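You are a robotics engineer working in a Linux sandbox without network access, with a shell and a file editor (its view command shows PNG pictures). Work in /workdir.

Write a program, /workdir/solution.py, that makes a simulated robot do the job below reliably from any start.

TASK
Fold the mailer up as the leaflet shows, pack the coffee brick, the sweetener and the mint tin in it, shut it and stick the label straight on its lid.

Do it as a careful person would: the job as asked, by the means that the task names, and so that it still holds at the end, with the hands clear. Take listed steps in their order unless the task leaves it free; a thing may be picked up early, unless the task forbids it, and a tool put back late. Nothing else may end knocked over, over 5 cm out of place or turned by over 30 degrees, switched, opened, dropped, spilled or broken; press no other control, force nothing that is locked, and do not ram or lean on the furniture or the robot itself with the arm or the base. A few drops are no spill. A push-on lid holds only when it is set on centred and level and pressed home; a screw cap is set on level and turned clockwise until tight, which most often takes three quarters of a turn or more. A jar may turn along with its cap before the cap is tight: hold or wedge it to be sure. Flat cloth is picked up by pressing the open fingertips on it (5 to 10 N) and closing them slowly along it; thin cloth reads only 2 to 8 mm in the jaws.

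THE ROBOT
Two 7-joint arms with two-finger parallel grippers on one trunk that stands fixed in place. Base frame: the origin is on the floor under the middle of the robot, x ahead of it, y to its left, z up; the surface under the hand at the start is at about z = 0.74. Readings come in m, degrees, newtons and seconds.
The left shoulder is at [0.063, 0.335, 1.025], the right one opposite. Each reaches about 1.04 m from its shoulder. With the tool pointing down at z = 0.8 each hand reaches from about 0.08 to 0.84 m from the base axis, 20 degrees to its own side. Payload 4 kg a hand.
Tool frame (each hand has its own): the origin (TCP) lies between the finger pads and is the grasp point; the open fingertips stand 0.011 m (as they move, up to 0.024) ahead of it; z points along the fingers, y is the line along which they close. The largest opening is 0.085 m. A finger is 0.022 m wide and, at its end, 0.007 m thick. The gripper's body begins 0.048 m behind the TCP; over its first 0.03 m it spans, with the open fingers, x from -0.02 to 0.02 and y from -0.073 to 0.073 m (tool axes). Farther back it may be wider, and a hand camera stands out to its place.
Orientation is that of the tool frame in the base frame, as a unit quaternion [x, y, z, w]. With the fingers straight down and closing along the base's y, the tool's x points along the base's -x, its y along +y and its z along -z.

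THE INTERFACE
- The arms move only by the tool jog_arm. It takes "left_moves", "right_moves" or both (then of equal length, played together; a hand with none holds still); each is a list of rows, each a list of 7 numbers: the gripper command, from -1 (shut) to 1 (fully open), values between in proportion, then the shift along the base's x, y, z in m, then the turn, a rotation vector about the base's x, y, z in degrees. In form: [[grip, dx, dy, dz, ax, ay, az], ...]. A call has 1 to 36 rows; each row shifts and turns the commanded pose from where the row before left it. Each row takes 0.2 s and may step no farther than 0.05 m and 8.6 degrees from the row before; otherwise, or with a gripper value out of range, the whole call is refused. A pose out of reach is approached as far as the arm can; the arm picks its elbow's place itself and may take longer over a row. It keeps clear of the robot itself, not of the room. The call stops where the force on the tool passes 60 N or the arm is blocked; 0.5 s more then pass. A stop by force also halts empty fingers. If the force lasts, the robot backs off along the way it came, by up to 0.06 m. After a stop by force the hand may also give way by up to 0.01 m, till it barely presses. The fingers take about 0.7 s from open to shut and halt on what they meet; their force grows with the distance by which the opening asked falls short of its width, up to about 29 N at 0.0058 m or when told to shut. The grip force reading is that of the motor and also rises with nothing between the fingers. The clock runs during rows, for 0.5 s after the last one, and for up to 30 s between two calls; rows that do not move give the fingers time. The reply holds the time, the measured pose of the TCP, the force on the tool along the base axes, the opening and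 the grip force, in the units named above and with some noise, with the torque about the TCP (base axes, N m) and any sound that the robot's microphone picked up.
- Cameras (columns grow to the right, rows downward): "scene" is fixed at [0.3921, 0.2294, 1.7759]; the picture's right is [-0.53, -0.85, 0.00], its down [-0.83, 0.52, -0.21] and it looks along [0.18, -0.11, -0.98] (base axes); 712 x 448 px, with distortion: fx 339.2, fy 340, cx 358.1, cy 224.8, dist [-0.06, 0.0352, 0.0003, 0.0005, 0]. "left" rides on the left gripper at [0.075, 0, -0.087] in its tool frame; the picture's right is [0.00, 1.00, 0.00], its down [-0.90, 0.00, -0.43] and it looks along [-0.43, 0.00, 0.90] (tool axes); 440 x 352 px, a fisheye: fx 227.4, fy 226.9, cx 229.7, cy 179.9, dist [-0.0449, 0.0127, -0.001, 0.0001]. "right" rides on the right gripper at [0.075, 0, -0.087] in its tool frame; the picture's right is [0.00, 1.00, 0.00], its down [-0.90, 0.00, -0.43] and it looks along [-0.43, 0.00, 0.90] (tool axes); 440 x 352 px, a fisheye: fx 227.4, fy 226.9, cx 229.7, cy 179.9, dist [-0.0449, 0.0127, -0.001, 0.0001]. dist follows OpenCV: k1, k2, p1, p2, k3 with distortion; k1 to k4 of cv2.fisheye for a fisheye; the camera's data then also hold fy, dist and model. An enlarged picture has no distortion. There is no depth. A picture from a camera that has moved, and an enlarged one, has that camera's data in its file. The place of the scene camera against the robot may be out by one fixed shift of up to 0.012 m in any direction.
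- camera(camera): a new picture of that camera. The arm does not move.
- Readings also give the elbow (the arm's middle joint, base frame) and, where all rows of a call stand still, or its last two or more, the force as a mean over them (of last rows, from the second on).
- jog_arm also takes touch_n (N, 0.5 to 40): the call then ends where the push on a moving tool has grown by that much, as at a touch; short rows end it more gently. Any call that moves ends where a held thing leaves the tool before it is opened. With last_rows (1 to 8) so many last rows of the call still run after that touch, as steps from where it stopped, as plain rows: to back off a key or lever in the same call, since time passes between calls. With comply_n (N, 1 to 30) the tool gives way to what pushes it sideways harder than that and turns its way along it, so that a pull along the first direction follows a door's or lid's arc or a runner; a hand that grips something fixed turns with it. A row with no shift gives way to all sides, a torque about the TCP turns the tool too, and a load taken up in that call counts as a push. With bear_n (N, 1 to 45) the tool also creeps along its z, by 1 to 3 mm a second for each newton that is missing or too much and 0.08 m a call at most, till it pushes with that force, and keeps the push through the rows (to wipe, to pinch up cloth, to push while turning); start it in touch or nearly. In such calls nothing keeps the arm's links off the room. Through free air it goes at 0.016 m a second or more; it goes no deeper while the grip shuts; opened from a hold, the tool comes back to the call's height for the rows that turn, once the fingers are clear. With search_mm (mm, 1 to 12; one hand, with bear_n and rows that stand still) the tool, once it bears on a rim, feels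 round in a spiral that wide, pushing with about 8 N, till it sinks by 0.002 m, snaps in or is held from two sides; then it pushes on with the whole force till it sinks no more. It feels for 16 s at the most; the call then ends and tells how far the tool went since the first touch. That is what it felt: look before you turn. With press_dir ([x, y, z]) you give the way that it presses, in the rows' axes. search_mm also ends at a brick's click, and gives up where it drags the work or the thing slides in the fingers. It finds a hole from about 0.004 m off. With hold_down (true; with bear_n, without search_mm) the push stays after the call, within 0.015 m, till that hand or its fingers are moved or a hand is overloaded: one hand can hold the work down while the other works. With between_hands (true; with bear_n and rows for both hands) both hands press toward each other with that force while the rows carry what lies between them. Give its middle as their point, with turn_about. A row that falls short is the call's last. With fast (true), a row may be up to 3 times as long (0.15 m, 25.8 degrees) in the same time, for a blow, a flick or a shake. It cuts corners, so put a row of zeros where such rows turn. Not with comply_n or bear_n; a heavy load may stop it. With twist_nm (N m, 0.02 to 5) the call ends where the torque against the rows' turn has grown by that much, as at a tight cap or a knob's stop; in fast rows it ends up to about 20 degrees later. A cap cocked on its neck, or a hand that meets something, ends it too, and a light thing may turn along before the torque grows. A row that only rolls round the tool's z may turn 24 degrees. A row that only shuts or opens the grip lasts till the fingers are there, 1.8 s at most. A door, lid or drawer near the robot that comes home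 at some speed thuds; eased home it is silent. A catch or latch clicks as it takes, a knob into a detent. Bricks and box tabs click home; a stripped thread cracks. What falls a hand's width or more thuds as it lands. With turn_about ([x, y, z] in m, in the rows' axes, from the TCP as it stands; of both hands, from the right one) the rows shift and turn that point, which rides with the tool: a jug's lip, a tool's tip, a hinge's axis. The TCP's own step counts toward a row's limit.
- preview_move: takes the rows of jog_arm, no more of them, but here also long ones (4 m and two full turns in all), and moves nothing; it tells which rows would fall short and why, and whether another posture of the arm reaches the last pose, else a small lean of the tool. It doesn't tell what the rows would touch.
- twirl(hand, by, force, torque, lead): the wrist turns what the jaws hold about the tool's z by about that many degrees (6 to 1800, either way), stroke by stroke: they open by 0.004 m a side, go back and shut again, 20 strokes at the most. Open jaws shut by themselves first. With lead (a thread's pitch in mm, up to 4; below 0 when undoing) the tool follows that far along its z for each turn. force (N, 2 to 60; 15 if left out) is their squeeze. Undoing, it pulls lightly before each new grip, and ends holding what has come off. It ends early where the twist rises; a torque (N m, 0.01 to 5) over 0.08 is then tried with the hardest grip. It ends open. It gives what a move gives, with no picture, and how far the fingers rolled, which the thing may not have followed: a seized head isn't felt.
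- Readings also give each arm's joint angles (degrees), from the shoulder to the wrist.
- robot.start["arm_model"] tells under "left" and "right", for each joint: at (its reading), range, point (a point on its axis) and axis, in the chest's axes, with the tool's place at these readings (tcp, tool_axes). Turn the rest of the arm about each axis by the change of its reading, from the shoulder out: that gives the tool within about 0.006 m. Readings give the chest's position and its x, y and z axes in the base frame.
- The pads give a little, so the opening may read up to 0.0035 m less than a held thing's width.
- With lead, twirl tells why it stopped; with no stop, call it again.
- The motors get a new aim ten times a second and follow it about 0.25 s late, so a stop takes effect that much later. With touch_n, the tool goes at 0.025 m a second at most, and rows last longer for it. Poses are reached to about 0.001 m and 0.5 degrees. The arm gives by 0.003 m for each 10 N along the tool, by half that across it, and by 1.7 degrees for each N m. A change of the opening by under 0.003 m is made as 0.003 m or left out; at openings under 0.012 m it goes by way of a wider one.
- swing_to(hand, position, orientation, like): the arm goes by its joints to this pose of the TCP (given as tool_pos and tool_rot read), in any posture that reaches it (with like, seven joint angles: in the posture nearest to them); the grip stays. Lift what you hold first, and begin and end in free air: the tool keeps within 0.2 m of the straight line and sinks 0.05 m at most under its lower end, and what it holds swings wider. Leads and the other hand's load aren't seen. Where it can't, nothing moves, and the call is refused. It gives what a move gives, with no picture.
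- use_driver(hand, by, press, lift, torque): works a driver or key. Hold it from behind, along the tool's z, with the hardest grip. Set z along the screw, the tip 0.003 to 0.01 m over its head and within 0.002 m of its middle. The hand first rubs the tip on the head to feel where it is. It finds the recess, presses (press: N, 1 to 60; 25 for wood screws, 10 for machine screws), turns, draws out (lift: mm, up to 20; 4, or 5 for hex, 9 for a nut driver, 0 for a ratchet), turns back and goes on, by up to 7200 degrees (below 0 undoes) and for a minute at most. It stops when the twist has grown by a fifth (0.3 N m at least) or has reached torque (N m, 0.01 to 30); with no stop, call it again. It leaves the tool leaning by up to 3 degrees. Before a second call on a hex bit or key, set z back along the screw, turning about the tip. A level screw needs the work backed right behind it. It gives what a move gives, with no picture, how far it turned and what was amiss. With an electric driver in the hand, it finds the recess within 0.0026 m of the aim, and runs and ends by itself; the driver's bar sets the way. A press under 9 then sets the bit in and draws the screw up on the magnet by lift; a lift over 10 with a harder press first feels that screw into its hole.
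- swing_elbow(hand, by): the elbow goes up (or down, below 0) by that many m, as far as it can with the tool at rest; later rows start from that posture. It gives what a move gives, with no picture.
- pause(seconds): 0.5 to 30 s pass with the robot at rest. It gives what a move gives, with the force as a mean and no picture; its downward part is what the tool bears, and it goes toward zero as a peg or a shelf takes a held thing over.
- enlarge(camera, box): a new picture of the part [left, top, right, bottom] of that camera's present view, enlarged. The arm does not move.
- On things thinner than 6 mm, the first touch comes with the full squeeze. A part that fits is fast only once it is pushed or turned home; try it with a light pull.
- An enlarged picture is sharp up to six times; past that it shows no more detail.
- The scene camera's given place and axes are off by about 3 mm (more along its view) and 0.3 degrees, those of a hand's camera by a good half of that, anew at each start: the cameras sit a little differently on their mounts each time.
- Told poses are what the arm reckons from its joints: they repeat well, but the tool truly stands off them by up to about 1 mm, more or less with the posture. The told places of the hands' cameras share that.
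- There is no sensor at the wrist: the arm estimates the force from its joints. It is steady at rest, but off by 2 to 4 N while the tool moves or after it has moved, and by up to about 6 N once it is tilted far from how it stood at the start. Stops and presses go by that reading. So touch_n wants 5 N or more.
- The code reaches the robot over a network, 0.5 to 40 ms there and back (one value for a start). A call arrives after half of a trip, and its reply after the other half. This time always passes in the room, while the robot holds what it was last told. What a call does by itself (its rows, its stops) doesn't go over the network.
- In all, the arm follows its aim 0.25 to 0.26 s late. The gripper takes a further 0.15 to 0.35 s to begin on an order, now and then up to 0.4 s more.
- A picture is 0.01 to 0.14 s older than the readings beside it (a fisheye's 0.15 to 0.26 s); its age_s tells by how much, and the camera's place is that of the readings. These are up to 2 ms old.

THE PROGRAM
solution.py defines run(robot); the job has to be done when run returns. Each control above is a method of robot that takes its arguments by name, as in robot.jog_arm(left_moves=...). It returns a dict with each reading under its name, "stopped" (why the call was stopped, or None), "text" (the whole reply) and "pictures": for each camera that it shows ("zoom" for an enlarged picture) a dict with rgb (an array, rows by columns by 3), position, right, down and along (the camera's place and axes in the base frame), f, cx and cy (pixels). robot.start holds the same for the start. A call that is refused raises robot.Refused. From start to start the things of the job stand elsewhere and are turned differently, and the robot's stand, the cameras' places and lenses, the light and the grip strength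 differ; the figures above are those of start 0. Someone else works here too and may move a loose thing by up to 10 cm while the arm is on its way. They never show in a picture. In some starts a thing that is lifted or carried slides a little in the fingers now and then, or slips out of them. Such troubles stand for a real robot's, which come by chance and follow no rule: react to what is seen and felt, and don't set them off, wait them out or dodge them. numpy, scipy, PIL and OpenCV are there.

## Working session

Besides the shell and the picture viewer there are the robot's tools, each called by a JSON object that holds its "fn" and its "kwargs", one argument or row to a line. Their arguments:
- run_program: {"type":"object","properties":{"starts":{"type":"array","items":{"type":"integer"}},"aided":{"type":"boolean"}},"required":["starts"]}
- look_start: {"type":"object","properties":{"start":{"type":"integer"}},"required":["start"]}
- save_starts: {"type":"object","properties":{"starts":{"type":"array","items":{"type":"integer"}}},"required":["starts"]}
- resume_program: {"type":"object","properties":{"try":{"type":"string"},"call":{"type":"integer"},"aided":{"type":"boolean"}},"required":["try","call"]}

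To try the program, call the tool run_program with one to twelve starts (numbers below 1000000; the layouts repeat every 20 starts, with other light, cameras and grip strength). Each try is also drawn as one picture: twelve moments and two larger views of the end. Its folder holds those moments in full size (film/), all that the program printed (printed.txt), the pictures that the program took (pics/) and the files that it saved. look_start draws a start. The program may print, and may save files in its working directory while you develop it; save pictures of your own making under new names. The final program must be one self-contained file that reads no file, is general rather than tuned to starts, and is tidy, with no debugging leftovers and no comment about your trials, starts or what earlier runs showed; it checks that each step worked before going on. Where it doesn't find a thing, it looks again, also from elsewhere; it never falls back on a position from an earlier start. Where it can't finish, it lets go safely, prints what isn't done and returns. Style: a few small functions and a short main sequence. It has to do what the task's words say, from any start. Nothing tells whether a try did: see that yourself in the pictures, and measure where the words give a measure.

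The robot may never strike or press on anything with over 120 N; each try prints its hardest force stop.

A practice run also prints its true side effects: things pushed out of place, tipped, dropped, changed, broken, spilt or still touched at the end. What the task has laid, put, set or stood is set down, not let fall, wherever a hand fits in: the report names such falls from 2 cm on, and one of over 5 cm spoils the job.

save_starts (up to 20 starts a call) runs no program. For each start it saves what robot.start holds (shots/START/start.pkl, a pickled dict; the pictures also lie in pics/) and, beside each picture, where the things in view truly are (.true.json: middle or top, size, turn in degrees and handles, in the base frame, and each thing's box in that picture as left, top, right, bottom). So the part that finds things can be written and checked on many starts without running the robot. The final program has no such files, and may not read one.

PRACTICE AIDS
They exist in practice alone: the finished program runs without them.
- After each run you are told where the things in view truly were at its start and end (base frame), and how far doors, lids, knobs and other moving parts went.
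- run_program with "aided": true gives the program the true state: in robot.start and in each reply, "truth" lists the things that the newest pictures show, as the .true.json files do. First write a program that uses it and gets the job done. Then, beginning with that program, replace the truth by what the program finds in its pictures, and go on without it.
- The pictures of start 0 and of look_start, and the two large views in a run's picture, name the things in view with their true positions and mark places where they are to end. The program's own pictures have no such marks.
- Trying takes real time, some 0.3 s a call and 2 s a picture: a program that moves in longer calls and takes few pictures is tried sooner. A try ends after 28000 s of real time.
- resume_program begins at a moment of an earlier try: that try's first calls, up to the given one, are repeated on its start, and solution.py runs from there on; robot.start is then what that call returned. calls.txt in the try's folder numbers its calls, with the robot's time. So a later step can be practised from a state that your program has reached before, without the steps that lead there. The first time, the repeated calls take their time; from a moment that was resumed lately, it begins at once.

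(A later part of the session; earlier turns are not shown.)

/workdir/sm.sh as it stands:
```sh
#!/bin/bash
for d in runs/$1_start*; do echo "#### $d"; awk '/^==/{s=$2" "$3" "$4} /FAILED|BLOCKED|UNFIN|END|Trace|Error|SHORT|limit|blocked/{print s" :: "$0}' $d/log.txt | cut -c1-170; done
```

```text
truly, at the start (base frame, m): mailer middle [0.514, 0.11, 0.741], turned -106.0 degrees; coffee brick middle [0.446, 0.427, 0.751], turned -35.0 degrees; mailer inside top [0.517, 0.109, 0.743], turned -106.0 degrees; sweetener middle [0.729, 0.345, 0.75], turned -164.0 degrees; mint tin middle [0.746, 0.262, 0.75], turned 165.0 degrees; label middle [0.672, -0.302, 0.815], turned -76.0 degrees; mailer right front ear middle [0.382, 0.013, 0.741], turned to -0.0 degrees (shut 90.0, open 0.0); mailer right wall top middle [0.464, -0.059, 0.741], turned to 0.0 degrees (shut 90.0, open 0.0); mailer right inner wall middle [0.454, -0.095, 0.741], turned to 0.0 degrees (shut 90.0, open 0.0); mailer right outer wall middle [0.475, -0.023, 0.741], turned to 0.0 degrees (shut 90.0, open 0.0); mailer left front ear middle [0.454, 0.262, 0.741], turned to -0.0 degrees (shut 90.0, open 0.0); mailer left wall top middle [0.563, 0.279, 0.741], turned to 0.0 degrees (shut 90.0, open 0.0); mailer left inner wall middle [0.573, 0.315, 0.741], turned to 0.0 degrees (shut 90.0, open 0.0); mailer left outer wall middle [0.552, 0.242, 0.741], turned to 0.0 degrees (shut 90.0, open 0.0); mailer front wall middle [0.417, 0.138, 0.741], turned to 0.0 degrees (shut 90.0, open 0.0); mailer right back ear middle [0.573, -0.043, 0.741], turned to 0.0 degrees (shut 90.0, open 0.0)
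truly, at the end (base frame, m): label middle [0.507, 0.023, 0.81], turned -94.0 degrees; purple coffee capsule middle [0.445, -0.42, 0.762], turned -90.0 degrees; green coffee capsule middle [0.445, -0.505, 0.762], turned 71.0 degrees; green coffee capsule middle [0.53, -0.42, 0.762], turned -23.0 degrees; purple coffee capsule middle [0.53, -0.505, 0.762], turned 4.0 degrees; spacer sleeve middle [0.455, -0.59, 0.756], turned -90.0 degrees; mailer left wall top middle [0.512, 0.124, 0.81], turned to 91.2 degrees (shut 90.0, open 0.0); mailer left outer wall middle [0.512, 0.128, 0.776], turned to 89.6 degrees (shut 90.0, open 0.0); mailer left lid wing middle [0.512, 0.117, 0.782], turned to 89.2 degrees (shut 90.0, open 0.0); mailer left inner wall middle [0.512, 0.121, 0.776], turned to 88.2 degrees (shut 90.0, open 0.0); tower knob middle [0.455, -0.66, 0.761], turned -90.0 degrees; mailer right wall top middle [0.5, -0.076, 0.811], turned to 89.2 degrees (shut 90.0, open 0.0); pod tier middle [0.66, -0.45, 0.755], turned -90.0 degrees; mailer right outer wall middle [0.5, -0.079, 0.776], turned to 89.6 degrees (shut 90.0, open 0.0); label feeder middle [0.706, -0.293, 0.777], turned -76.0 degrees; mailer right lid wing middle [0.501, -0.068, 0.782], turned to 89.2 degrees (shut 90.0, open 0.0)
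truly, parts that move: mailer right front ear turns from 90 (shut) to 0 (open) degrees: -0 at the start, -28.5 to 159.7 on the way, 89.6 at the end; mailer right wall top turns from 90 (shut) to 0 (open) degrees: 0 at the start, 0 to 93.3 on the way, 89.2 at the end; mailer right inner wall turns from 90 (shut) to 0 (open) degrees: 0 at the start, 0 to 120.9 on the way, 90.1 at the end; mailer right outer wall turns from 90 (shut) to 0 (open) degrees: 0 at the start, 0 to 90.4 on the way, 89.6 at the end; mailer left front ear turns from 90 (shut) to 0 (open) degrees: -0 at the start, -28.5 to 162.4 on the way, 89.6 at the end; mailer left wall top turns from 90 (shut) to 0 (open) degrees: 0 at the start, -0.7 to 94.1 on the way, 91.2 at the end; mailer left inner wall turns from 90 (shut) to 0 (open) degrees: 0 at the start, 0 to 122.3 on the way, 88.2 at the end; mailer left outer wall turns from 90 (shut) to 0 (open) degrees: 0 at the start, -6.7 to 90.4 on the way, 89.6 at the end

start 46: the program ran to its end; ended at 695 s after 314 calls; force stops 0; side effects: none; picture: runs/092_start46/film.png
truly, at the start (base frame, m): mailer middle [0.575, 0.086, 0.741], turned -95.0 degrees; coffee brick middle [0.444, 0.364, 0.751], turned -23.0 degrees; mailer inside top [0.579, 0.086, 0.743], turned -95.0 degrees; sweetener middle [0.742, 0.302, 0.75], turned -155.0 degrees; mint tin middle [0.841, 0.355, 0.75], turned -6.0 degrees; label middle [0.677, -0.259, 0.815], turned -128.0 degrees; mailer left inner wall middle [0.593, 0.299, 0.741], turned to 0.0 degrees (shut 90.0, open 0.0); mailer right front ear middle [0.465, -0.035, 0.741], turned to -0.0 degrees (shut 90.0, open 0.0); mailer left wall top middle [0.59, 0.261, 0.741], turned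 to 0.0 degrees (shut 90.0, open 0.0); mailer left outer wall middle [0.587, 0.224, 0.741], turned to 0.0 degrees (shut 90.0, open 0.0); mill crank middle [0.705, 0.723, 0.758], turned -90.0 degrees; mailer front wall middle [0.475, 0.095, 0.741], turned to 0.0 degrees (shut 90.0, open 0.0); mailer left front ear middle [0.487, 0.224, 0.741], turned to -0.0 degrees (shut 90.0, open 0.0); mailer right outer wall middle [0.563, -0.051, 0.741], turned to 0.0 degrees (shut 90.0, open 0.0); mailer right wall top middle [0.56, -0.089, 0.741], turned to 0.0 degrees (shut 90.0, open 0.0); mailer right inner wall middle [0.557, -0.126, 0.741], turned to 0.0 degrees (shut 90.0, open 0.0)
truly, at the end (base frame, m): label middle [0.507, 0.024, 0.81], turned -93.0 degrees; purple coffee capsule middle [0.495, -0.42, 0.762], turned -90.0 degrees; green coffee capsule middle [0.495, -0.505, 0.762], turned 71.0 degrees; green coffee capsule middle [0.58, -0.42, 0.762], turned -23.0 degrees; purple coffee capsule middle [0.58, -0.505, 0.762], turned 4.0 degrees; mailer left wall top middle [0.51, 0.124, 0.81], turned to 91.6 degrees (shut 90.0, open 0.0); spacer sleeve middle [0.505, -0.59, 0.756], turned -90.0 degrees; mailer left outer wall middle [0.51, 0.128, 0.776], turned to 89.6 degrees (shut 90.0, open 0.0); mailer left lid wing middle [0.511, 0.116, 0.782], turned to 89.3 degrees (shut 90.0, open 0.0); mailer left inner wall middle [0.51, 0.12, 0.776], turned to 87.8 degrees (shut 90.0, open 0.0); mailer right wall top middle [0.502, -0.076, 0.811], turned to 87.4 degrees (shut 90.0, open 0.0); tower knob middle [0.505, -0.66, 0.761], turned -90.0 degrees; mailer right outer wall middle [0.502, -0.079, 0.776], turned to 89.6 degrees (shut 90.0, open 0.0); label feeder middle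 [0.706, -0.281, 0.777], turned -128.0 degrees; mailer right lid wing middle [0.503, -0.068, 0.782], turned to 89.2 degrees (shut 90.0, open 0.0); mailer right inner wall middle [0.502, -0.072, 0.777], turned to 92.0 degrees (shut 90.0, open 0.0)
truly, parts that move: mailer left inner wall turns from 90 (shut) to 0 (open) degrees: 0 at the start, 0 to 121.3 on the way, 87.8 at the end; mailer right front ear turns from 90 (shut) to 0 (open) degrees: -0 at the start, -31.5 to 160.4 on the way, 89.6 at the end; mailer left wall top turns from 90 (shut) to 0 (open) degrees: 0 at the start, -0.7 to 93 on the way, 91.6 at the end; mailer left outer wall turns from 90 (shut) to 0 (open) degrees: 0 at the start, -5.4 to 90.4 on the way, 89.6 at the end; mailer front wall turns from 90 (shut) to 0 (open) degrees: 0 at the start, 0 to 103.9 on the way, 89.4 at the end; mailer left front ear turns from 90 (shut) to 0 (open) degrees: -0 at the start, -31.5 to 169.5 on the way, 89.6 at the end; mailer right outer wall turns from 90 (shut) to 0 (open) degrees: 0 at the start, 0 to 90.4 on the way, 89.6 at the end; mailer right wall top turns from 90 (shut) to 0 (open) degrees: 0 at the start, 0 to 90.5 on the way, 87.4 at the end

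start 47: the program ran to its end; ended at 679 s after 321 calls; force stops 0; side effects: none; picture: runs/092_start47/film.png
truly, at the start (base frame, m): mailer middle [0.43, 0.059, 0.741], turned -118.0 degrees; coffee brick middle [0.428, 0.335, 0.751], turned -3.0 degrees; mailer inside top [0.433, 0.057, 0.743], turned -118.0 degrees; sweetener middle [0.67, 0.26, 0.75], turned 130.0 degrees; mint tin middle [0.305, 0.292, 0.75], turned -102.0 degrees; label middle [0.606, -0.357, 0.815], turned -65.0 degrees; mailer right lid wing middle [0.551, -0.141, 0.741], turned to 0.0 degrees (shut 90.0, open 0.0); mailer right back ear middle [0.456, -0.103, 0.741], turned to 0.0 degrees (shut 90.0, open 0.0); mailer lid middle [0.606, -0.036, 0.741], turned to -0.0 degrees (shut 90.0, open 0.0); mailer back wall middle [0.519, 0.011, 0.741], turned to -0.0 degrees (shut 90.0, open 0.0); mailer tuck flap middle [0.691, -0.082, 0.741], turned to -0.0 degrees (shut 90.0, open 0.0); mailer right outer wall middle [0.364, -0.063, 0.741], turned to 0.0 degrees (shut 90.0, open 0.0); mailer right wall top middle [0.346, -0.096, 0.741], turned to 0.0 degrees (shut 90.0, open 0.0); mailer right inner wall middle [0.329, -0.129, 0.741], turned to 0.0 degrees (shut 90.0, open 0.0); label feeder middle [0.638, -0.343, 0.777], turned -65.0 degrees; mailer left front ear middle [0.404, 0.221, 0.741], turned to -0.0 degrees (shut 90.0, open 0.0)
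truly, at the end (base frame, m): mailer middle [0.511, 0.024, 0.741], turned -90.0 degrees; sweetener middle [0.495, 0.094, 0.753], turned -180.0 degrees; label middle [0.606, -0.357, 0.815], turned -65.0 degrees; mailer left wall top middle [0.511, 0.124, 0.81], turned to 91.4 degrees (shut 90.0, open 0.0); mailer left lid wing middle [0.506, 0.117, 0.799], turned to 89.2 degrees (shut 90.0, open 0.0); mailer left outer wall middle [0.511, 0.128, 0.776], turned to 89.6 degrees (shut 90.0, open 0.0); mailer left inner wall middle [0.511, 0.121, 0.776], turned to 88.0 degrees (shut 90.0, open 0.0); mailer right wall top middle [0.512, -0.076, 0.81], turned to 90.5 degrees (shut 90.0, open 0.0); mailer right lid wing middle [0.507, -0.068, 0.799], turned to 89.1 degrees (shut 90.0, open 0.0); mailer right outer wall middle [0.512, -0.079, 0.776], turned to 89.6 degrees (shut 90.0, open 0.0); mailer right inner wall middle [0.512, -0.072, 0.776], turned to 88.9 degrees (shut 90.0, open 0.0); mailer lid middle [0.513, 0.024, 0.824], turned to 76.8 degrees (shut 90.0, open 0.0); mailer tuck flap middle [0.449, 0.024, 0.806], turned to 100.2 degrees (shut 90.0, open 0.0); mailer front wall middle [0.445, 0.024, 0.776], turned to 89.8 degrees (shut 90.0, open 0.0); mailer back wall middle [0.577, 0.025, 0.776], turned to 91.1 degrees (shut 90.0, open 0.0); label feeder middle [0.638, -0.343, 0.777], turned -65.0 degrees
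truly, parts that move: mailer right lid wing turns from 90 (shut) to 0 (open) degrees: 0 at the start, -1.4 to 102 on the way, 89.1 at the end; mailer right back ear turns from 90 (shut) to 0 (open) degrees: 0 at the start, -25.5 to 107.7 on the way, 89.6 at the end; mailer lid turns from 90 (shut) to 0 (open) degrees: -0 at the start, -1.5 to 76.9 on the way, 76.8 at the end; mailer back wall turns from 90 (shut) to 0 (open) degrees: -0 at the start, -0.1 to 148.3 on the way, 91.1 at the end; mailer tuck flap turns from 90 (shut) to 0 (open) degrees: -0 at the start, -9.4 to 102.7 on the way, 100.2 at the end; mailer right outer wall turns from 90 (shut) to 0 (open) degrees: 0 at the start, 0 to 90.4 on the way, 89.6 at the end; mailer right wall top turns from 90 (shut) to 0 (open) degrees: 0 at the start, 0 to 94.1 on the way, 90.5 at the end; mailer right inner wall turns from 90 (shut) to 0 (open) degrees: 0 at the start, 0 to 121.9 on the way, 88.9 at the end

start 50: the program ran to its end; ended at 629 s after 288 calls; force stops 0; side effects: none; picture: runs/092_start50/film.png
truly, at the start (base frame, m): mailer middle [0.392, -0.036, 0.741], turned -110.0 degrees; coffee brick middle [0.385, 0.29, 0.751], turned 59.0 degrees; mailer inside top [0.396, -0.037, 0.743], turned -110.0 degrees; sweetener middle [0.285, 0.239, 0.75], turned -110.0 degrees; mint tin middle [0.595, 0.134, 0.75], turned -101.0 degrees; label middle [0.574, -0.349, 0.815], turned -76.0 degrees; mailer right lid wing middle [0.54, -0.217, 0.741], turned to 0.0 degrees (shut 90.0, open 0.0); mailer right back ear middle [0.44, -0.192, 0.741], turned to 0.0 degrees (shut 90.0, open 0.0); mailer left inner wall middle [0.466, 0.164, 0.741], turned to 0.0 degrees (shut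 90.0, open 0.0); label feeder middle [0.608, -0.34, 0.777], turned -76.0 degrees; mailer left wall top middle [0.453, 0.129, 0.741], turned to 0.0 degrees (shut 90.0, open 0.0); mailer left outer wall middle [0.44, 0.094, 0.741], turned to 0.0 degrees (shut 90.0, open 0.0); mailer lid middle [0.58, -0.106, 0.741], turned to -0.0 degrees (shut 90.0, open 0.0); mailer back wall middle [0.487, -0.071, 0.741], turned to -0.0 degrees (shut 90.0, open 0.0); mailer right outer wall middle [0.344, -0.165, 0.741], turned to 0.0 degrees (shut 90.0, open 0.0); mailer left back ear middle [0.531, 0.051, 0.741], turned to 0.0 degrees (shut 90.0, open 0.0)
truly, at the end (base frame, m): label middle [0.515, 0.035, 0.81], turned -90.0 degrees; green coffee capsule middle [0.43, -0.52, 0.762], turned -23.0 degrees; purple coffee capsule middle [0.345, -0.52, 0.762], turned -90.0 degrees; label feeder middle [0.609, -0.34, 0.777], turned -75.0 degrees; mailer left wall top middle [0.511, 0.132, 0.81], turned to 92.2 degrees (shut 90.0, open 0.0); purple coffee capsule middle [0.43, -0.605, 0.762], turned 4.0 degrees; green coffee capsule middle [0.345, -0.605, 0.762], turned 71.0 degrees; pod tier middle [0.56, -0.55, 0.755], turned -90.0 degrees; mailer left outer wall middle [0.511, 0.136, 0.776], turned to 89.6 degrees (shut 90.0, open 0.0); mailer left lid wing middle [0.511, 0.125, 0.782], turned to 89.3 degrees (shut 90.0, open 0.0); mailer left inner wall middle [0.511, 0.129, 0.776], turned to 87.2 degrees (shut 90.0, open 0.0); mill crank middle [0.555, 0.623, 0.758], turned -90.0 degrees; mailer right wall top middle [0.512, -0.068, 0.81], turned to 90.5 degrees (shut 90.0, open 0.0); mailer right outer wall middle [0.512, -0.071, 0.776], turned to 89.6 degrees (shut 90.0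, open 0.0); spacer sleeve middle [0.355, -0.69, 0.756], turned -90.0 degrees; mailer right lid wing middle [0.512, -0.06, 0.782], turned to 89.2 degrees (shut 90.0, open 0.0)
truly, parts that move: mailer right lid wing turns from 90 (shut) to 0 (open) degrees: 0 at the start, -1.4 to 101.1 on the way, 89.2 at the end; mailer right back ear turns from 90 (shut) to 0 (open) degrees: 0 at the start, -28.9 to 105.7 on the way, 89.6 at the end; mailer left inner wall turns from 90 (shut) to 0 (open) degrees: 0 at the start, 0 to 127.8 on the way, 87.2 at the end; mailer left wall top turns from 90 (shut) to 0 (open) degrees: 0 at the start, -0.7 to 94.1 on the way, 92.2 at the end; mailer left outer wall turns from 90 (shut) to 0 (open) degrees: 0 at the start, -7.4 to 90.4 on the way, 89.6 at the end; mailer lid turns from 90 (shut) to 0 (open) degrees: -0 at the start, -1.3 to 91.5 on the way, 91.5 at the end; mailer back wall turns from 90 (shut) to 0 (open) degrees: -0 at the start, -0.1 to 149.8 on the way, 90.6 at the end; mailer right outer wall turns from 90 (shut) to 0 (open) degrees: 0 at the start, 0 to 90.4 on the way, 89.6 at the end

start 51: the program ran to its end; ended at 716 s after 329 calls; force stops 1, the hardest at 60 N; side effects: none; picture: runs/092_start51/film.png
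truly, at the start (base frame, m): mailer middle [0.423, -0.017, 0.741], turned -101.0 degrees; coffee brick middle [0.761, 0.093, 0.751], turned 120.0 degrees; mailer inside top [0.427, -0.018, 0.743], turned -101.0 degrees; sweetener middle [0.578, 0.277, 0.75], turned 146.0 degrees; mint tin middle [0.627, 0.154, 0.75], turned -29.0 degrees; label middle [0.38, -0.428, 0.815], turned -95.0 degrees; mailer right back ear middle [0.496, -0.164, 0.741], turned to 0.0 degrees (shut 90.0, open 0.0); mailer right lid wing middle [0.598, -0.172, 0.741], turned to 0.0 degrees (shut 90.0, open 0.0); mailer right wall top middle [0.389, -0.189, 0.741], turned to 0.0 degrees (shut 90.0, open 0.0); mailer right inner wall middle [0.382, -0.226, 0.741], turned to 0.0 degrees (shut 90.0, open 0.0); mailer right outer wall middle [0.397, -0.152, 0.741], turned to 0.0 degrees (shut 90.0, open 0.0); mailer back wall middle [0.523, -0.037, 0.741], turned to -0.0 degrees (shut 90.0, open 0.0); label feeder middle [0.415, -0.431, 0.777], turned -95.0 degrees; mailer lid middle [0.62, -0.056, 0.741], turned to -0.0 degrees (shut 90.0, open 0.0); mailer left wall top middle [0.458, 0.156, 0.741], turned to 0.0 degrees (shut 90.0, open 0.0); mailer left outer wall middle [0.45, 0.119, 0.741], turned to 0.0 degrees (shut 90.0, open 0.0)
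truly, at the end (base frame, m): mailer middle [0.511, 0.03, 0.741], turned -90.0 degrees; label middle [0.511, 0.027, 0.81], turned -90.0 degrees; label feeder middle [0.415, -0.432, 0.777], turned -95.0 degrees; purple coffee capsule middle [0.395, -0.57, 0.762], turned -90.0 degrees; green coffee capsule middle [0.48, -0.57, 0.762], turned -23.0 degrees; mailer left wall top middle [0.51, 0.13, 0.81], turned to 93.7 degrees (shut 90.0, open 0.0); mailer left outer wall middle [0.51, 0.133, 0.776], turned to 89.6 degrees (shut 90.0, open 0.0); mailer left lid wing middle [0.511, 0.122, 0.782], turned to 89.4 degrees (shut 90.0, open 0.0); mailer left inner wall middle [0.51, 0.126, 0.776], turned to 85.7 degrees (shut 90.0, open 0.0); green coffee capsule middle [0.395, -0.655, 0.762], turned 71.0 degrees; mill crank middle [0.605, 0.573, 0.758], turned -90.0 degrees; purple coffee capsule middle [0.48, -0.655, 0.762], turned 4.0 degrees; mailer right wall top middle [0.511, -0.07, 0.811], turned to 83.5 degrees (shut 90.0, open 0.0); mailer right front ear middle [0.474, -0.07, 0.775], turned to 89.6 degrees (shut 90.0, open 0.0); mailer right outer wall middle [0.511, -0.074, 0.776], turned to 89.6 degrees (shut 90.0, open 0.0); pod tier middle [0.61, -0.6, 0.755], turned -90.0 degrees
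truly, parts that move: mailer right back ear turns from 90 (shut) to 0 (open) degrees: 0 at the start, -23.3 to 106.1 on the way, 89.6 at the end; mailer right lid wing turns from 90 (shut) to 0 (open) degrees: 0 at the start, -1.4 to 103.1 on the way, 89.2 at the end; mailer right wall top turns from 90 (shut) to 0 (open) degrees: 0 at the start, 0 to 86.7 on the way, 83.5 at the end; mailer right inner wall turns from 90 (shut) to 0 (open) degrees: 0 at the start, -0.1 to 115.7 on the way, 95.9 at the end; mailer right outer wall turns from 90 (shut) to 0 (open) degrees: 0 at the start, 0 to 90.4 on the way, 89.6 at the end; mailer back wall turns from 90 (shut) to 0 (open) degrees: -0 at the start, -0.1 to 147.4 on the way, 90.5 at the end; mailer lid turns from 90 (shut) to 0 (open) degrees: -0 at the start, -1.4 to 91.5 on the way, 91.5 at the end; mailer left wall top turns from 90 (shut) to 0 (open) degrees: 0 at the start, -0.7 to 98 on the way, 93.7 at the end

start 54: the program ran to its end; ended at 258 s after 133 calls; force stops 0; side effects: none; picture: runs/092_start54/film.png
truly, at the start (base frame, m): mailer middle [0.535, -0.013, 0.741], turned -98.0 degrees; coffee brick middle [0.692, 0.211, 0.751], turned 171.0 degrees; mailer inside top [0.538, -0.013, 0.743], turned -98.0 degrees; sweetener middle [0.598, 0.31, 0.75], turned -71.0 degrees; mint tin middle [0.791, 0.166, 0.75], turned -62.0 degrees; label middle [0.656, -0.392, 0.815], turned -70.0 degrees; mailer right outer wall middle [0.516, -0.149, 0.741], turned to 0.0 degrees (shut 90.0, open 0.0); mailer right wall top middle [0.511, -0.187, 0.741], turned to 0.0 degrees (shut 90.0, open 0.0); mailer right inner wall middle [0.506, -0.224, 0.741], turned to 0.0 degrees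 (shut 90.0, open 0.0); mailer right back ear middle [0.616, -0.155, 0.741], turned to 0.0 degrees (shut 90.0, open 0.0); mailer right front ear middle [0.418, -0.128, 0.741], turned to -0.0 degrees (shut 90.0, open 0.0); mailer left inner wall middle [0.563, 0.199, 0.741], turned to 0.0 degrees (shut 90.0, open 0.0); mailer left wall top middle [0.558, 0.162, 0.741], turned to 0.0 degrees (shut 90.0, open 0.0); mailer left front ear middle [0.453, 0.129, 0.741], turned to -0.0 degrees (shut 90.0, open 0.0); mailer back wall middle [0.635, -0.026, 0.741], turned to -0.0 degrees (shut 90.0, open 0.0); mailer left outer wall middle [0.553, 0.124, 0.741], turned to 0.0 degrees (shut 90.0, open 0.0)
truly, at the end (base frame, m): mailer middle [0.494, 0.0, 0.741], turned -88.0 degrees; coffee brick middle [0.692, 0.211, 0.751], turned 171.0 degrees; mailer inside top [0.498, 0.0, 0.743], turned -88.0 degrees; sweetener middle [0.598, 0.31, 0.75], turned -71.0 degrees; mint tin middle [0.791, 0.166, 0.75], turned -62.0 degrees; label middle [0.656, -0.392, 0.815], turned -70.0 degrees; purple coffee capsule middle [0.495, -0.52, 0.762], turned -90.0 degrees; mailer left lid wing middle [0.564, 0.121, 0.876], turned to 0.3 degrees (shut 90.0, open 0.0); mailer left inner wall middle [0.486, 0.213, 0.742], turned to 0.7 degrees (shut 90.0, open 0.0); mailer right inner wall middle [0.502, -0.213, 0.742], turned to 1.3 degrees (shut 90.0, open 0.0); green coffee capsule middle [0.58, -0.52, 0.762], turned -23.0 degrees; mailer right lid wing middle [0.573, -0.115, 0.876], turned to 0.1 degrees (shut 90.0, open 0.0); green coffee capsule middle [0.495, -0.605, 0.762], turned 71.0 degrees; mailer left front ear middle [0.407, 0.123, 0.774], turned to -28.5 degrees (shut 90.0,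 open 0.0); mailer left wall top middle [0.487, 0.176, 0.742], turned to -0.7 degrees (shut 90.0, open 0.0); mailer right wall top middle [0.501, -0.176, 0.742], turned to 0.2 degrees (shut 90.0, open 0.0)
truly, parts that move: mailer right outer wall turns from 90 (shut) to 0 (open) degrees: 0 at the start, 0 to 0.1 on the way, 0 at the end; mailer right wall top turns from 90 (shut) to 0 (open) degrees: 0 at the start, 0 to 0.2 on the way, 0.2 at the end; mailer right inner wall turns from 90 (shut) to 0 (open) degrees: 0 at the start, -0.1 to 1.3 on the way, 1.3 at the end; mailer right back ear turns from 90 (shut) to 0 (open) degrees: 0 at the start, -24.1 to 103.5 on the way, 83.3 at the end; mailer right front ear turns from 90 (shut) to 0 (open) degrees: -0 at the start, -28.6 to 159.2 on the way, 88.7 at the end; mailer left inner wall turns from 90 (shut) to 0 (open) degrees: 0 at the start, 0 to 5.2 on the way, 0.7 at the end; mailer left wall top turns from 90 (shut) to 0 (open) degrees: 0 at the start, -0.8 to 3.7 on the way, -0.7 at the end; mailer left front ear turns from 90 (shut) to 0 (open) degrees: -0 at the start, -28.6 to 0.1 on the way, -28.5 at the end
```

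```bash
cd /workdir; ./sm.sh 092 | grep -v "SHORT: row 1$" | cut -c1-200
```

```text
#### runs/092_start24
1 slide_blank #5 ::   FAILED
1 slide_blank #5 ::    TEXT #20 left hand SHORT: row 9 (row 9: joint 4 at its end; short by 0.019 m and 0.0 degrees)
1 slide_blank #5 ::    TEXT #21 left hand SHORT: row 1 (row 1: joint 4 at its end; short by 0.031 m and 1.0 degrees)
1 slide_blank #29 ::   FAILED
1 slide_blank #29 ::    TEXT #45 left hand SHORT: row 6 (row 6: joint 4 at its end; short by 0.008 m and 0.0 degrees)
1 slide_blank #29 ::    TEXT #46 left hand SHORT: row 1 (row 1: joint 4 at its end; short by 0.023 m and 1.0 degrees)
1 slide_blank #29 ::    TEXT #47 left hand SHORT: row 1 (row 1: joint 4 at its end; short by 0.04 m and 1.0 degrees)
1 slide_blank #29 ::    TEXT #48 left hand SHORT: row 1 (row 1: joint 4 at its end; short by 0.025 m and 0.0 degrees)
1 slide_blank #29 ::    TEXT #49 left hand SHORT: row 1 (row 1: joint 4 at its end; short by 0.023 m and 1.0 degrees)
1 slide_blank #29 ::    TEXT #50 left hand SHORT: row 1 (row 1: joint 4 at its end; short by 0.023 m and 1.0 degrees)
1 slide_blank #29 ::    TEXT #51 left hand SHORT: row 1 (row 1: joint 4 at its end; short by 0.021 m and 1.0 degrees)
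1 slide_blank #29 ::    TEXT #52 left hand SHORT: row 1 (row 1: joint 4 at its end; short by 0.02 m and 1.0 degrees)
1 slide_blank #29 ::    TEXT #53 left hand SHORT: row 1 (row 1: joint 4 at its end; short by 0.041 m and 1.0 degrees)
21 pack mint ::   FAILED
30 press_label #365 :: END t=799
#### runs/092_start35
28 take_label #262 ::   FAILED
28 take_label #279 ::   FAILED
28 take_label #301 ::   BLOCKED it found no way there; nothing moved l 349,-114,270 e-0,0,0 F-1,0,1 o70.0 j-31,8,-25,102,3,72,-85 | r 411,-102,270 e0,0,0 F-3,-1,-1 o51.9 
28 take_label #301 :: UNFINISHED it found no way there; nothing moved
#### runs/092_start36
21 pack mint ::   FAILED
26 shut_lid #271 ::   FAILED
30 press_label #321 :: END t=674
#### runs/092_start40
28 take_label #260 ::   FAILED
30 press_label #297 :: END t=667
#### runs/092_start41
26 shut_lid #252 ::   FAILED
30 press_label #303 :: END t=667
#### runs/092_start45
21 pack mint ::   FAILED
30 press_label #302 :: END t=656
#### runs/092_start46
26 shut_lid #256 ::   FAILED
30 press_label #308 :: END t=695
#### runs/092_start47
20 pack sweetener ::   FAILED
26 shut_lid #264 ::   FAILED
26 shut_lid #282 ::   FAILED
26 shut_lid #306 ::   FAILED
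26 shut_lid #306 :: UNFINISHED its check failed
#### runs/092_start49
1 slide_blank #5 ::   FAILED
1 slide_blank #5 ::    TEXT #18 left hand SHORT: row 7 (row 7: joint 4 at its end; short by 0.011 m and 0.0 degrees)
1 slide_blank #5 ::    TEXT #19 left hand SHORT: row 1 (row 1: joint 4 at its end; short by 0.026 m and 1.0 degrees)
1 slide_blank #5 ::    TEXT #20 left hand SHORT: row 1 (row 1: joint 4 at its end; short by 0.018 m and 0.0 degrees)
1 slide_blank #5 ::    TEXT #21 left hand SHORT: row 1 (row 1: joint 4 at its end; short by 0.037 m and 1.0 degrees)
2 crease_front_wall #43 ::   FAILED
28 take_label #315 ::   FAILED
30 press_label #352 :: END t=757
#### runs/092_start50
30 press_label #282 :: END t=628
#### runs/092_start51
18 roll_inner_wall left ::    STOP #158 stopped in row 5 (right hand): the force on the tool passed its limit at 60 N (the readings are from after the
18 roll_inner_wall left ::   BLOCKED stopped in row 5 (right hand): the force on the tool passed its limit at 60 N (the readings are from after the stop); the commanded p
28 take_label #285 ::   FAILED
30 press_label #323 :: END t=716
#### runs/092_start54
10 crease_inner_wall right ::   FAILED
10 crease_inner_wall right ::   BLOCKED the mailer does not show l 55,-4,115 e0,1,0 F-2,-0,0 o0.0 j-1,35,-22,106,-30,35,-84 | r 263,-8,110 e-0,-0,-0 F2,-1,0 o0.0 j-9,32,-
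10 place_for_side right :: UNFINISHED debug tries
```

```bash
cd /workdir; awk '/^== 27 /{p=1} p' runs/092_start35/log.txt | cut -c1-200; echo; awk '/^== 10 /{p=1} p' runs/092_start54/log.txt | cut -c1-200 | head -60
```

```text
== 27 place_for_label  #262 t=585
== 28 take_label  #262 t=585
  label True err -4.4,1.8,0.2 q=0.87
    . #265 t=587 r 231,-18,201 e-1,-0,1 F-2,-2,-1 o51.9 j30,23,19,94,-8,64,-99
   swing #266 t=590 -32,55,13,90,-66,95,-149
  label True err -4.0,-0.9,-0.1 q=0.90
    . #269 t=594 r 389,73,87 e1,-1,0 F-2,-4,-1 o51.9 j-31,65,12,84,-69,92,-146
    . #270 t=596 r 388,74,89 e-0,-0,-8 F-4,1,-16 o0.9 j-30,64,12,85,-69,91,-146
  FAILED
    . #271 t=599 l 188,-18,291 e-0,0,1 F1,1,-4 o70.0 j2,25,27,94,-51,89,-52
    . #272 t=601 r 389,73,291 e0,-1,1 F-2,-3,-3 o52.4 j-31,44,12,83,-67,101,-165
    . #273 t=603 l 349,-110,271 e0,-0,1 F2,-2,1 o70.0 j22,6,34,103,-4,72,-77
   swing #274 t=607 -31,8,-26,101,4,72,-85
    . #275 t=613 r 411,-105,271 e0,-1,1 F-4,-2,0 o52.4 j-7,6,1,102,0,72,-81
   swing #276 t=615 -31,8,-25,102,4,72,-85
  look29 #279 t=615 509,29,-91 err -0.4,-1.9,-0.8 q=1.34 liw=87 llw=89 low=90 lwt=92
== 28 take_label  #279 t=615
    . #282 t=617 l 349,-113,291 e0,-0,1 F1,0,-2 o70.0 j-31,7,-26,99,3,75,-85
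    . #283 t=619 r 411,-103,291 e0,0,1 F-2,-2,-1 o70.0 j-31,6,-25,99,3,75,-85
    . #284 t=620 l 349,-113,270 e0,0,0 F1,-2,-2 o70.0 j-31,8,-25,102,3,71,-85
   swing #285 t=620 -31,7,-25,102,3,71,-85
    . #286 t=622 r 410,-102,270 e-0,1,0 F-2,-0,-2 o70.0 j-30,8,-25,101,3,72,-85
   swing #287 t=622 -31,8,-25,102,3,72,-85
    . #290 t=625 r 512,-200,269 e-0,1,-1 F-2,-1,0 o70.0 j-45,-2,-12,111,-0,71,-58
  label False err 398.7,-19.5,-11.4 q=0.50
  FAILED
    . #293 t=628 l 349,-114,290 e0,-0,-0 F1,-2,-1 o70.0 j-31,7,-25,99,3,75,-85
    . #294 t=629 r 512,-200,290 e-0,1,-0 F-1,-1,-1 o70.0 j-44,-3,-12,108,-0,74,-57
    . #295 t=630 l 349,-114,270 e-0,-0,-0 F-2,-1,0 o70.0 j-31,8,-25,102,3,72,-85
   swing #296 t=631 -31,8,-25,102,3,72,-85
    . #297 t=633 r 411,-103,270 e1,-0,-0 F-3,-1,-1 o70.0 j-29,7,-24,102,3,71,-85
   swing #298 t=635 -29,7,-24,102,3,71,-85
  look30 #301 t=635 509,29,-91 err -0.5,-1.9,-0.8 q=1.34 liw=87 llw=89 low=90 lwt=92 rlw=89 row=90 rwt=91
== 28 take_label  #301 t=635
  label True err 299.7,-119.9,-12.3 q=0.57
    . #304 t=637 r 411,-102,270 e0,0,0 F-3,-1,-1 o51.9 j-29,7,-24,102,3,71,-85
  BLOCKED it found no way there; nothing moved l 349,-114,270 e-0,0,0 F-1,0,1 o70.0 j-31,8,-25,102,3,72,-85 | r 411,-102,270 e0,0,0 F-3,-1,-1 o51.9 j-29,7,-24,102,3,71,-85
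UNFINISHED it found no way there; nothing moved

== 10 crease_inner_wall right #100 t=204
    . #101 t=206 r 263,-8,109 e-0,0,-1 F-0,1,1 o0.0 j24,29,23,106,-15,48,-84
    . #102 t=209 r 256,-7,1 e2,1,2 F6,0,9 o0.0 j21,41,18,110,-22,32,-79
    . #103 t=214 r 235,-8,45 e-1,0,-2 F2,1,-0 o0.0 j26,36,21,108,-19,39,-84
    . #104 t=219 r 236,-20,111 e1,-0,1 F1,1,-1 o0.0 j30,28,25,107,-15,48,-87
  look15 #107 t=219 492,-6,-90 err -3.3,-4.7,-1.9 q=0.00 bw=88 fw=88 lbe=-17 lfe=-28 rbe=83 rfe=89
  sees False 1.1 1.2 1.2 1.2 | 0.3 0.3 0.3 0.3 | 1.1 1.1 1.2 1.2 |
  FAILED
    . #108 t=222 r 235,-21,291 e-0,-1,1 F1,1,-0 o0.0 j33,16,28,87,-8,78,-94
    . #109 t=226 l 29,-10,291 e-1,-0,1 F-2,-1,0 o0.0 j3,22,-21,88,-24,61,-102
    . #110 t=229 l 384,-91,271 e-2,0,1 F-1,-1,1 o0.0 j-13,6,-5,102,0,72,-82
   swing #111 t=231 -29,8,-23,102,3,72,-85
    . #112 t=233 r 374,-93,271 e-0,-1,1 F1,1,0 o0.0 j21,6,33,103,-4,72,-77
   swing #113 t=236 -30,8,-25,102,3,71,-85
  look16 #116 t=236 492,-1,-88 err -1.7,-1.1,-0.1 q=2.00 lfe=-28 rfe=89
== 10 place_for_side right #116 t=236
  good coffee brick 690,208 err -1.5,-2.7,1.0
  good sweetener 600,308 err 2.5,-1.7,-2.0
  good mint tin 790,165 err -0.5,-0.7,6.0
    . #118 t=239 r 376,-105,270 e1,-0,0 F1,1,-0 o0.0 j-31,8,-25,102,3,72,-85
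== 10 crease_inner_wall right #118 t=239
    . #119 t=242 l 55,-4,115 e0,1,0 F-1,-1,1 o0.0 j-10,39,-37,105,-13,32,-99 | r 263,-8,110 e-0,-0,-0 F2,-1,1 o0.0 j-9,32,-25,102,16,50,-112
   TEXT #120 left hand SHORT: row 1
  look17 #124 t=243 492,-1,-88 err -1.7,-1.1,-0.1 q=0.00 bw=86 fw=88 lbe=-17 lfe=-28 tf=26
  BLOCKED the mailer does not show l 55,-4,115 e0,1,0 F-2,-0,0 o0.0 j-1,35,-22,106,-30,35,-84 | r 263,-8,110 e-0,-0,-0 F2,-1,0 o0.0 j-9,32,-25,102,16,50,-112
    . #125 t=247 l 55,-5,289 e-0,0,-1 F-1,0,1 o0.0 j2,20,-18,90,-26,62,-99
    . #126 t=249 r 263,-9,291 e0,-1,1 F0,-0,-0 o0.0 j-11,20,-28,83,9,79,-106
    . #127 t=252 l 383,-79,271 e-1,1,1 F-2,-1,0 o0.0 j-12,6,-4,102,1,72,-83
   swing #128 t=254 -31,8,-26,102,4,72,-86
    . #129 t=256 r 375,-104,271 e-1,1,1 F1,1,0 o0.0 j-29,7,-22,102,3,72,-84
   swing #130 t=258 -32,8,-27,102,3,71,-85
  look18 #133 t=258 492,-1,-88 err -1.9,-1.3,-0.1 q=2.00 lfe=-28 rfe=89
== 10 place_for_side right #133 t=258
UNFINISHED debug tries
```

```bash
cd /workdir; for d in runs/092_start*; do echo "## $d"; awk '/^== /{p=($2==28)} p' $d/log.txt | grep "label \|r [0-9-]*,[0-9-]*,[0-9][0-9] e\|FAILED" | grep -v "==" | cut -c1-120; done
```

```text
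## runs/092_start24
  label True err 1.3,1.1,0.6 q=0.97
  label True err -0.7,0.7,0.3 q=1.40
    . #354 t=758 r 369,-3,86 e-1,-0,-0 F-2,1,1 o52.8 j-41,58,6,121,-83,76,-120
    . #355 t=761 r 370,-2,98 e0,0,0 F-1,1,1 o0.3 j-41,56,6,122,-83,76,-122
## runs/092_start35
  label True err -4.4,1.8,0.2 q=0.87
  label True err -4.0,-0.9,-0.1 q=0.90
    . #269 t=594 r 389,73,87 e1,-1,0 F-2,-4,-1 o51.9 j-31,65,12,84,-69,92,-146
    . #270 t=596 r 388,74,89 e-0,-0,-8 F-4,1,-16 o0.9 j-30,64,12,85,-69,91,-146
  FAILED
  label False err 398.7,-19.5,-11.4 q=0.50
  FAILED
  label True err 299.7,-119.9,-12.3 q=0.57
## runs/092_start36
  label True err -1.5,-0.4,0.3 q=0.93
  label True err -1.6,1.0,-0.1 q=1.27
    . #311 t=634 r 350,74,87 e-1,-0,0 F-0,-0,0 o52.5 j-34,59,3,107,-82,75,-134
    . #312 t=636 r 351,72,93 e0,-3,-5 F-0,-4,-8 o1.2 j-34,58,4,108,-81,75,-136
## runs/092_start40
  label False err 2.1,2.0,0.5 q=0.47
  FAILED
  label True err 1.8,2.0,0.8 q=1.40
  label True err 1.6,1.8,0.5 q=1.57
    . #286 t=626 r 288,174,87 e1,-1,1 F2,0,-2 o52.4 j-22,58,-5,114,-122,63,-124
    . #287 t=628 r 288,174,99 e1,-0,1 F3,-1,-1 o0.4 j-22,57,-6,114,-121,62,-125
## runs/092_start41
  label True err 0.3,1.4,0.7 q=1.00
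  label True err -1.0,1.4,0.6 q=1.37
    . #293 t=627 r 350,168,87 e-0,-0,-0 F-1,-3,-2 o52.5 j-27,69,9,72,-72,90,-156
    . #294 t=629 r 350,169,98 e0,0,0 F-1,-3,-0 o0.4 j-27,68,9,72,-72,91,-157
## runs/092_start45
  label True err 0.6,-1.2,-0.4 q=0.90
  label True err 0.8,-1.0,-0.2 q=1.50
    . #292 t=615 r 372,-34,87 e-1,0,0 F0,-0,1 o52.4 j-33,62,12,98,-60,91,-133
    . #293 t=618 r 372,-33,98 e-1,1,1 F-0,1,-0 o0.4 j-33,60,13,98,-60,92,-134
## runs/092_start46
  label True err 0.5,-0.3,0.4 q=1.43
  label True err 0.1,-0.1,0.6 q=1.47
    . #298 t=656 r 283,145,86 e1,0,-1 F-2,0,1 o52.4 j-0,59,14,134,-148,87,-124
    . #299 t=659 r 283,145,96 e1,0,-1 F-2,1,0 o0.4 j0,57,15,134,-147,86,-125
## runs/092_start47
## runs/092_start49
  label False err -2.0,-2.0,0.1 q=0.87
  FAILED
  label True err -1.7,-1.5,-0.1 q=1.30
  label True err -1.2,-1.2,0.0 q=1.10
    . #341 t=717 r 365,98,86 e1,0,-1 F-1,0,2 o52.1 j-18,59,10,135,-134,87,-116
    . #342 t=720 r 365,98,97 e0,-0,-0 F-0,1,2 o0.3 j-18,57,10,136,-134,85,-117
## runs/092_start50
  label True err 2.6,0.5,0.4 q=0.57
  label True err 0.5,0.4,0.5 q=1.43
    . #271 t=586 r 415,45,87 e1,0,0 F3,-2,-2 o52.3 j-34,65,13,84,-66,94,-144
    . #272 t=588 r 415,46,98 e1,0,0 F2,-1,-0 o0.4 j-33,64,13,85,-66,94,-144
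## runs/092_start51
  label False err 2.5,0.1,-0.6 q=0.90
  FAILED
  label True err 2.9,0.5,-0.2 q=1.70
  label True err 3.0,-0.1,-0.3 q=1.00
    . #312 t=673 r 481,-163,86 e-0,0,-0 F-1,-1,-4 o52.0 j-62,59,16,115,-56,86,-118
    . #313 t=675 r 481,-163,98 e-0,-0,0 F-1,-0,-4 o0.4 j-62,57,16,116,-55,86,-119
## runs/092_start54
```

```bash
cd /workdir; ls runs/092_start35/pics | tail -32 | grep png | tr '\n' ' '; sed -n 262,272p runs/092_start35/calls.txt | cut -c1-200; cat dev/lk.py | head -20
```

```text
307_zoom.png 308_right.png 317_zoom.png 318_left.png 319_right.png 320_zoom.png 321_right.png 329_scene.png 330_right.png 332_scene.png 333_right.png 340_zoom.png 341_left.png 342_right.png 343_zoom.png 344_right.png 262 585.0 s camera
263 585.4 s enlarge
264 585.5 s camera
265 586.9 s jog_arm
266 590.5 s swing_to
267 590.8 s enlarge
268 590.9 s camera
269 593.6 s jog_arm
270 595.8 s jog_arm
271 598.6 s jog_arm
272 601.3 s jog_arm
# lk.py run/lookNN ... : overlay of edge samples (green found, red not) on the pictures of a look
import sys,pickle
for f in ('a_base','b_vision'): exec(open(f'/workdir/src/{f}.py').read())
from PIL import Image
def load(a):
    L=pickle.load(open(f'/workdir/runs/{a}.pkl','rb')); P=[Picture(d) for d in L['pics']]; P[0].correct(*[Frame(*c) for c in L['corr']]); return L,P
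if __name__=='__main__':
  rows=[]
  for a in sys.argv[1:]:
    L,P=load(a); box=Frame(*L['box']); ims=[]
    for p in P:
        im=np.array(p.data['rgb']).astype(np.uint8).copy(); k=440/im.shape[0]; im=cv2.resize(im,None,fx=k,fy=k)
        pt,n=silhouette(p,box,L['edges']); o=edge_offsets(p,'card',box.to_base(pt),n@box.axes.T,7); u,v=p.pixels(box.to_base(pt))
        for x,y,e in zip(u,v,o):
            if np.isfinite(x): cv2.circle(im,(int((x+.5)*k),int((y+.5)*k)),1,(0,255,0) if np.isfinite(e) else (255,0,0),-1)
        ims.append(im[:440]); 
    r=np.hstack(ims); rows.append(np.pad(r,((0,0),(0,max(0,1700-r.shape[1])),(0,0)))[:,:1700])
  Image.fromarray(np.vstack(rows)).save('/tmp/a.png')
```

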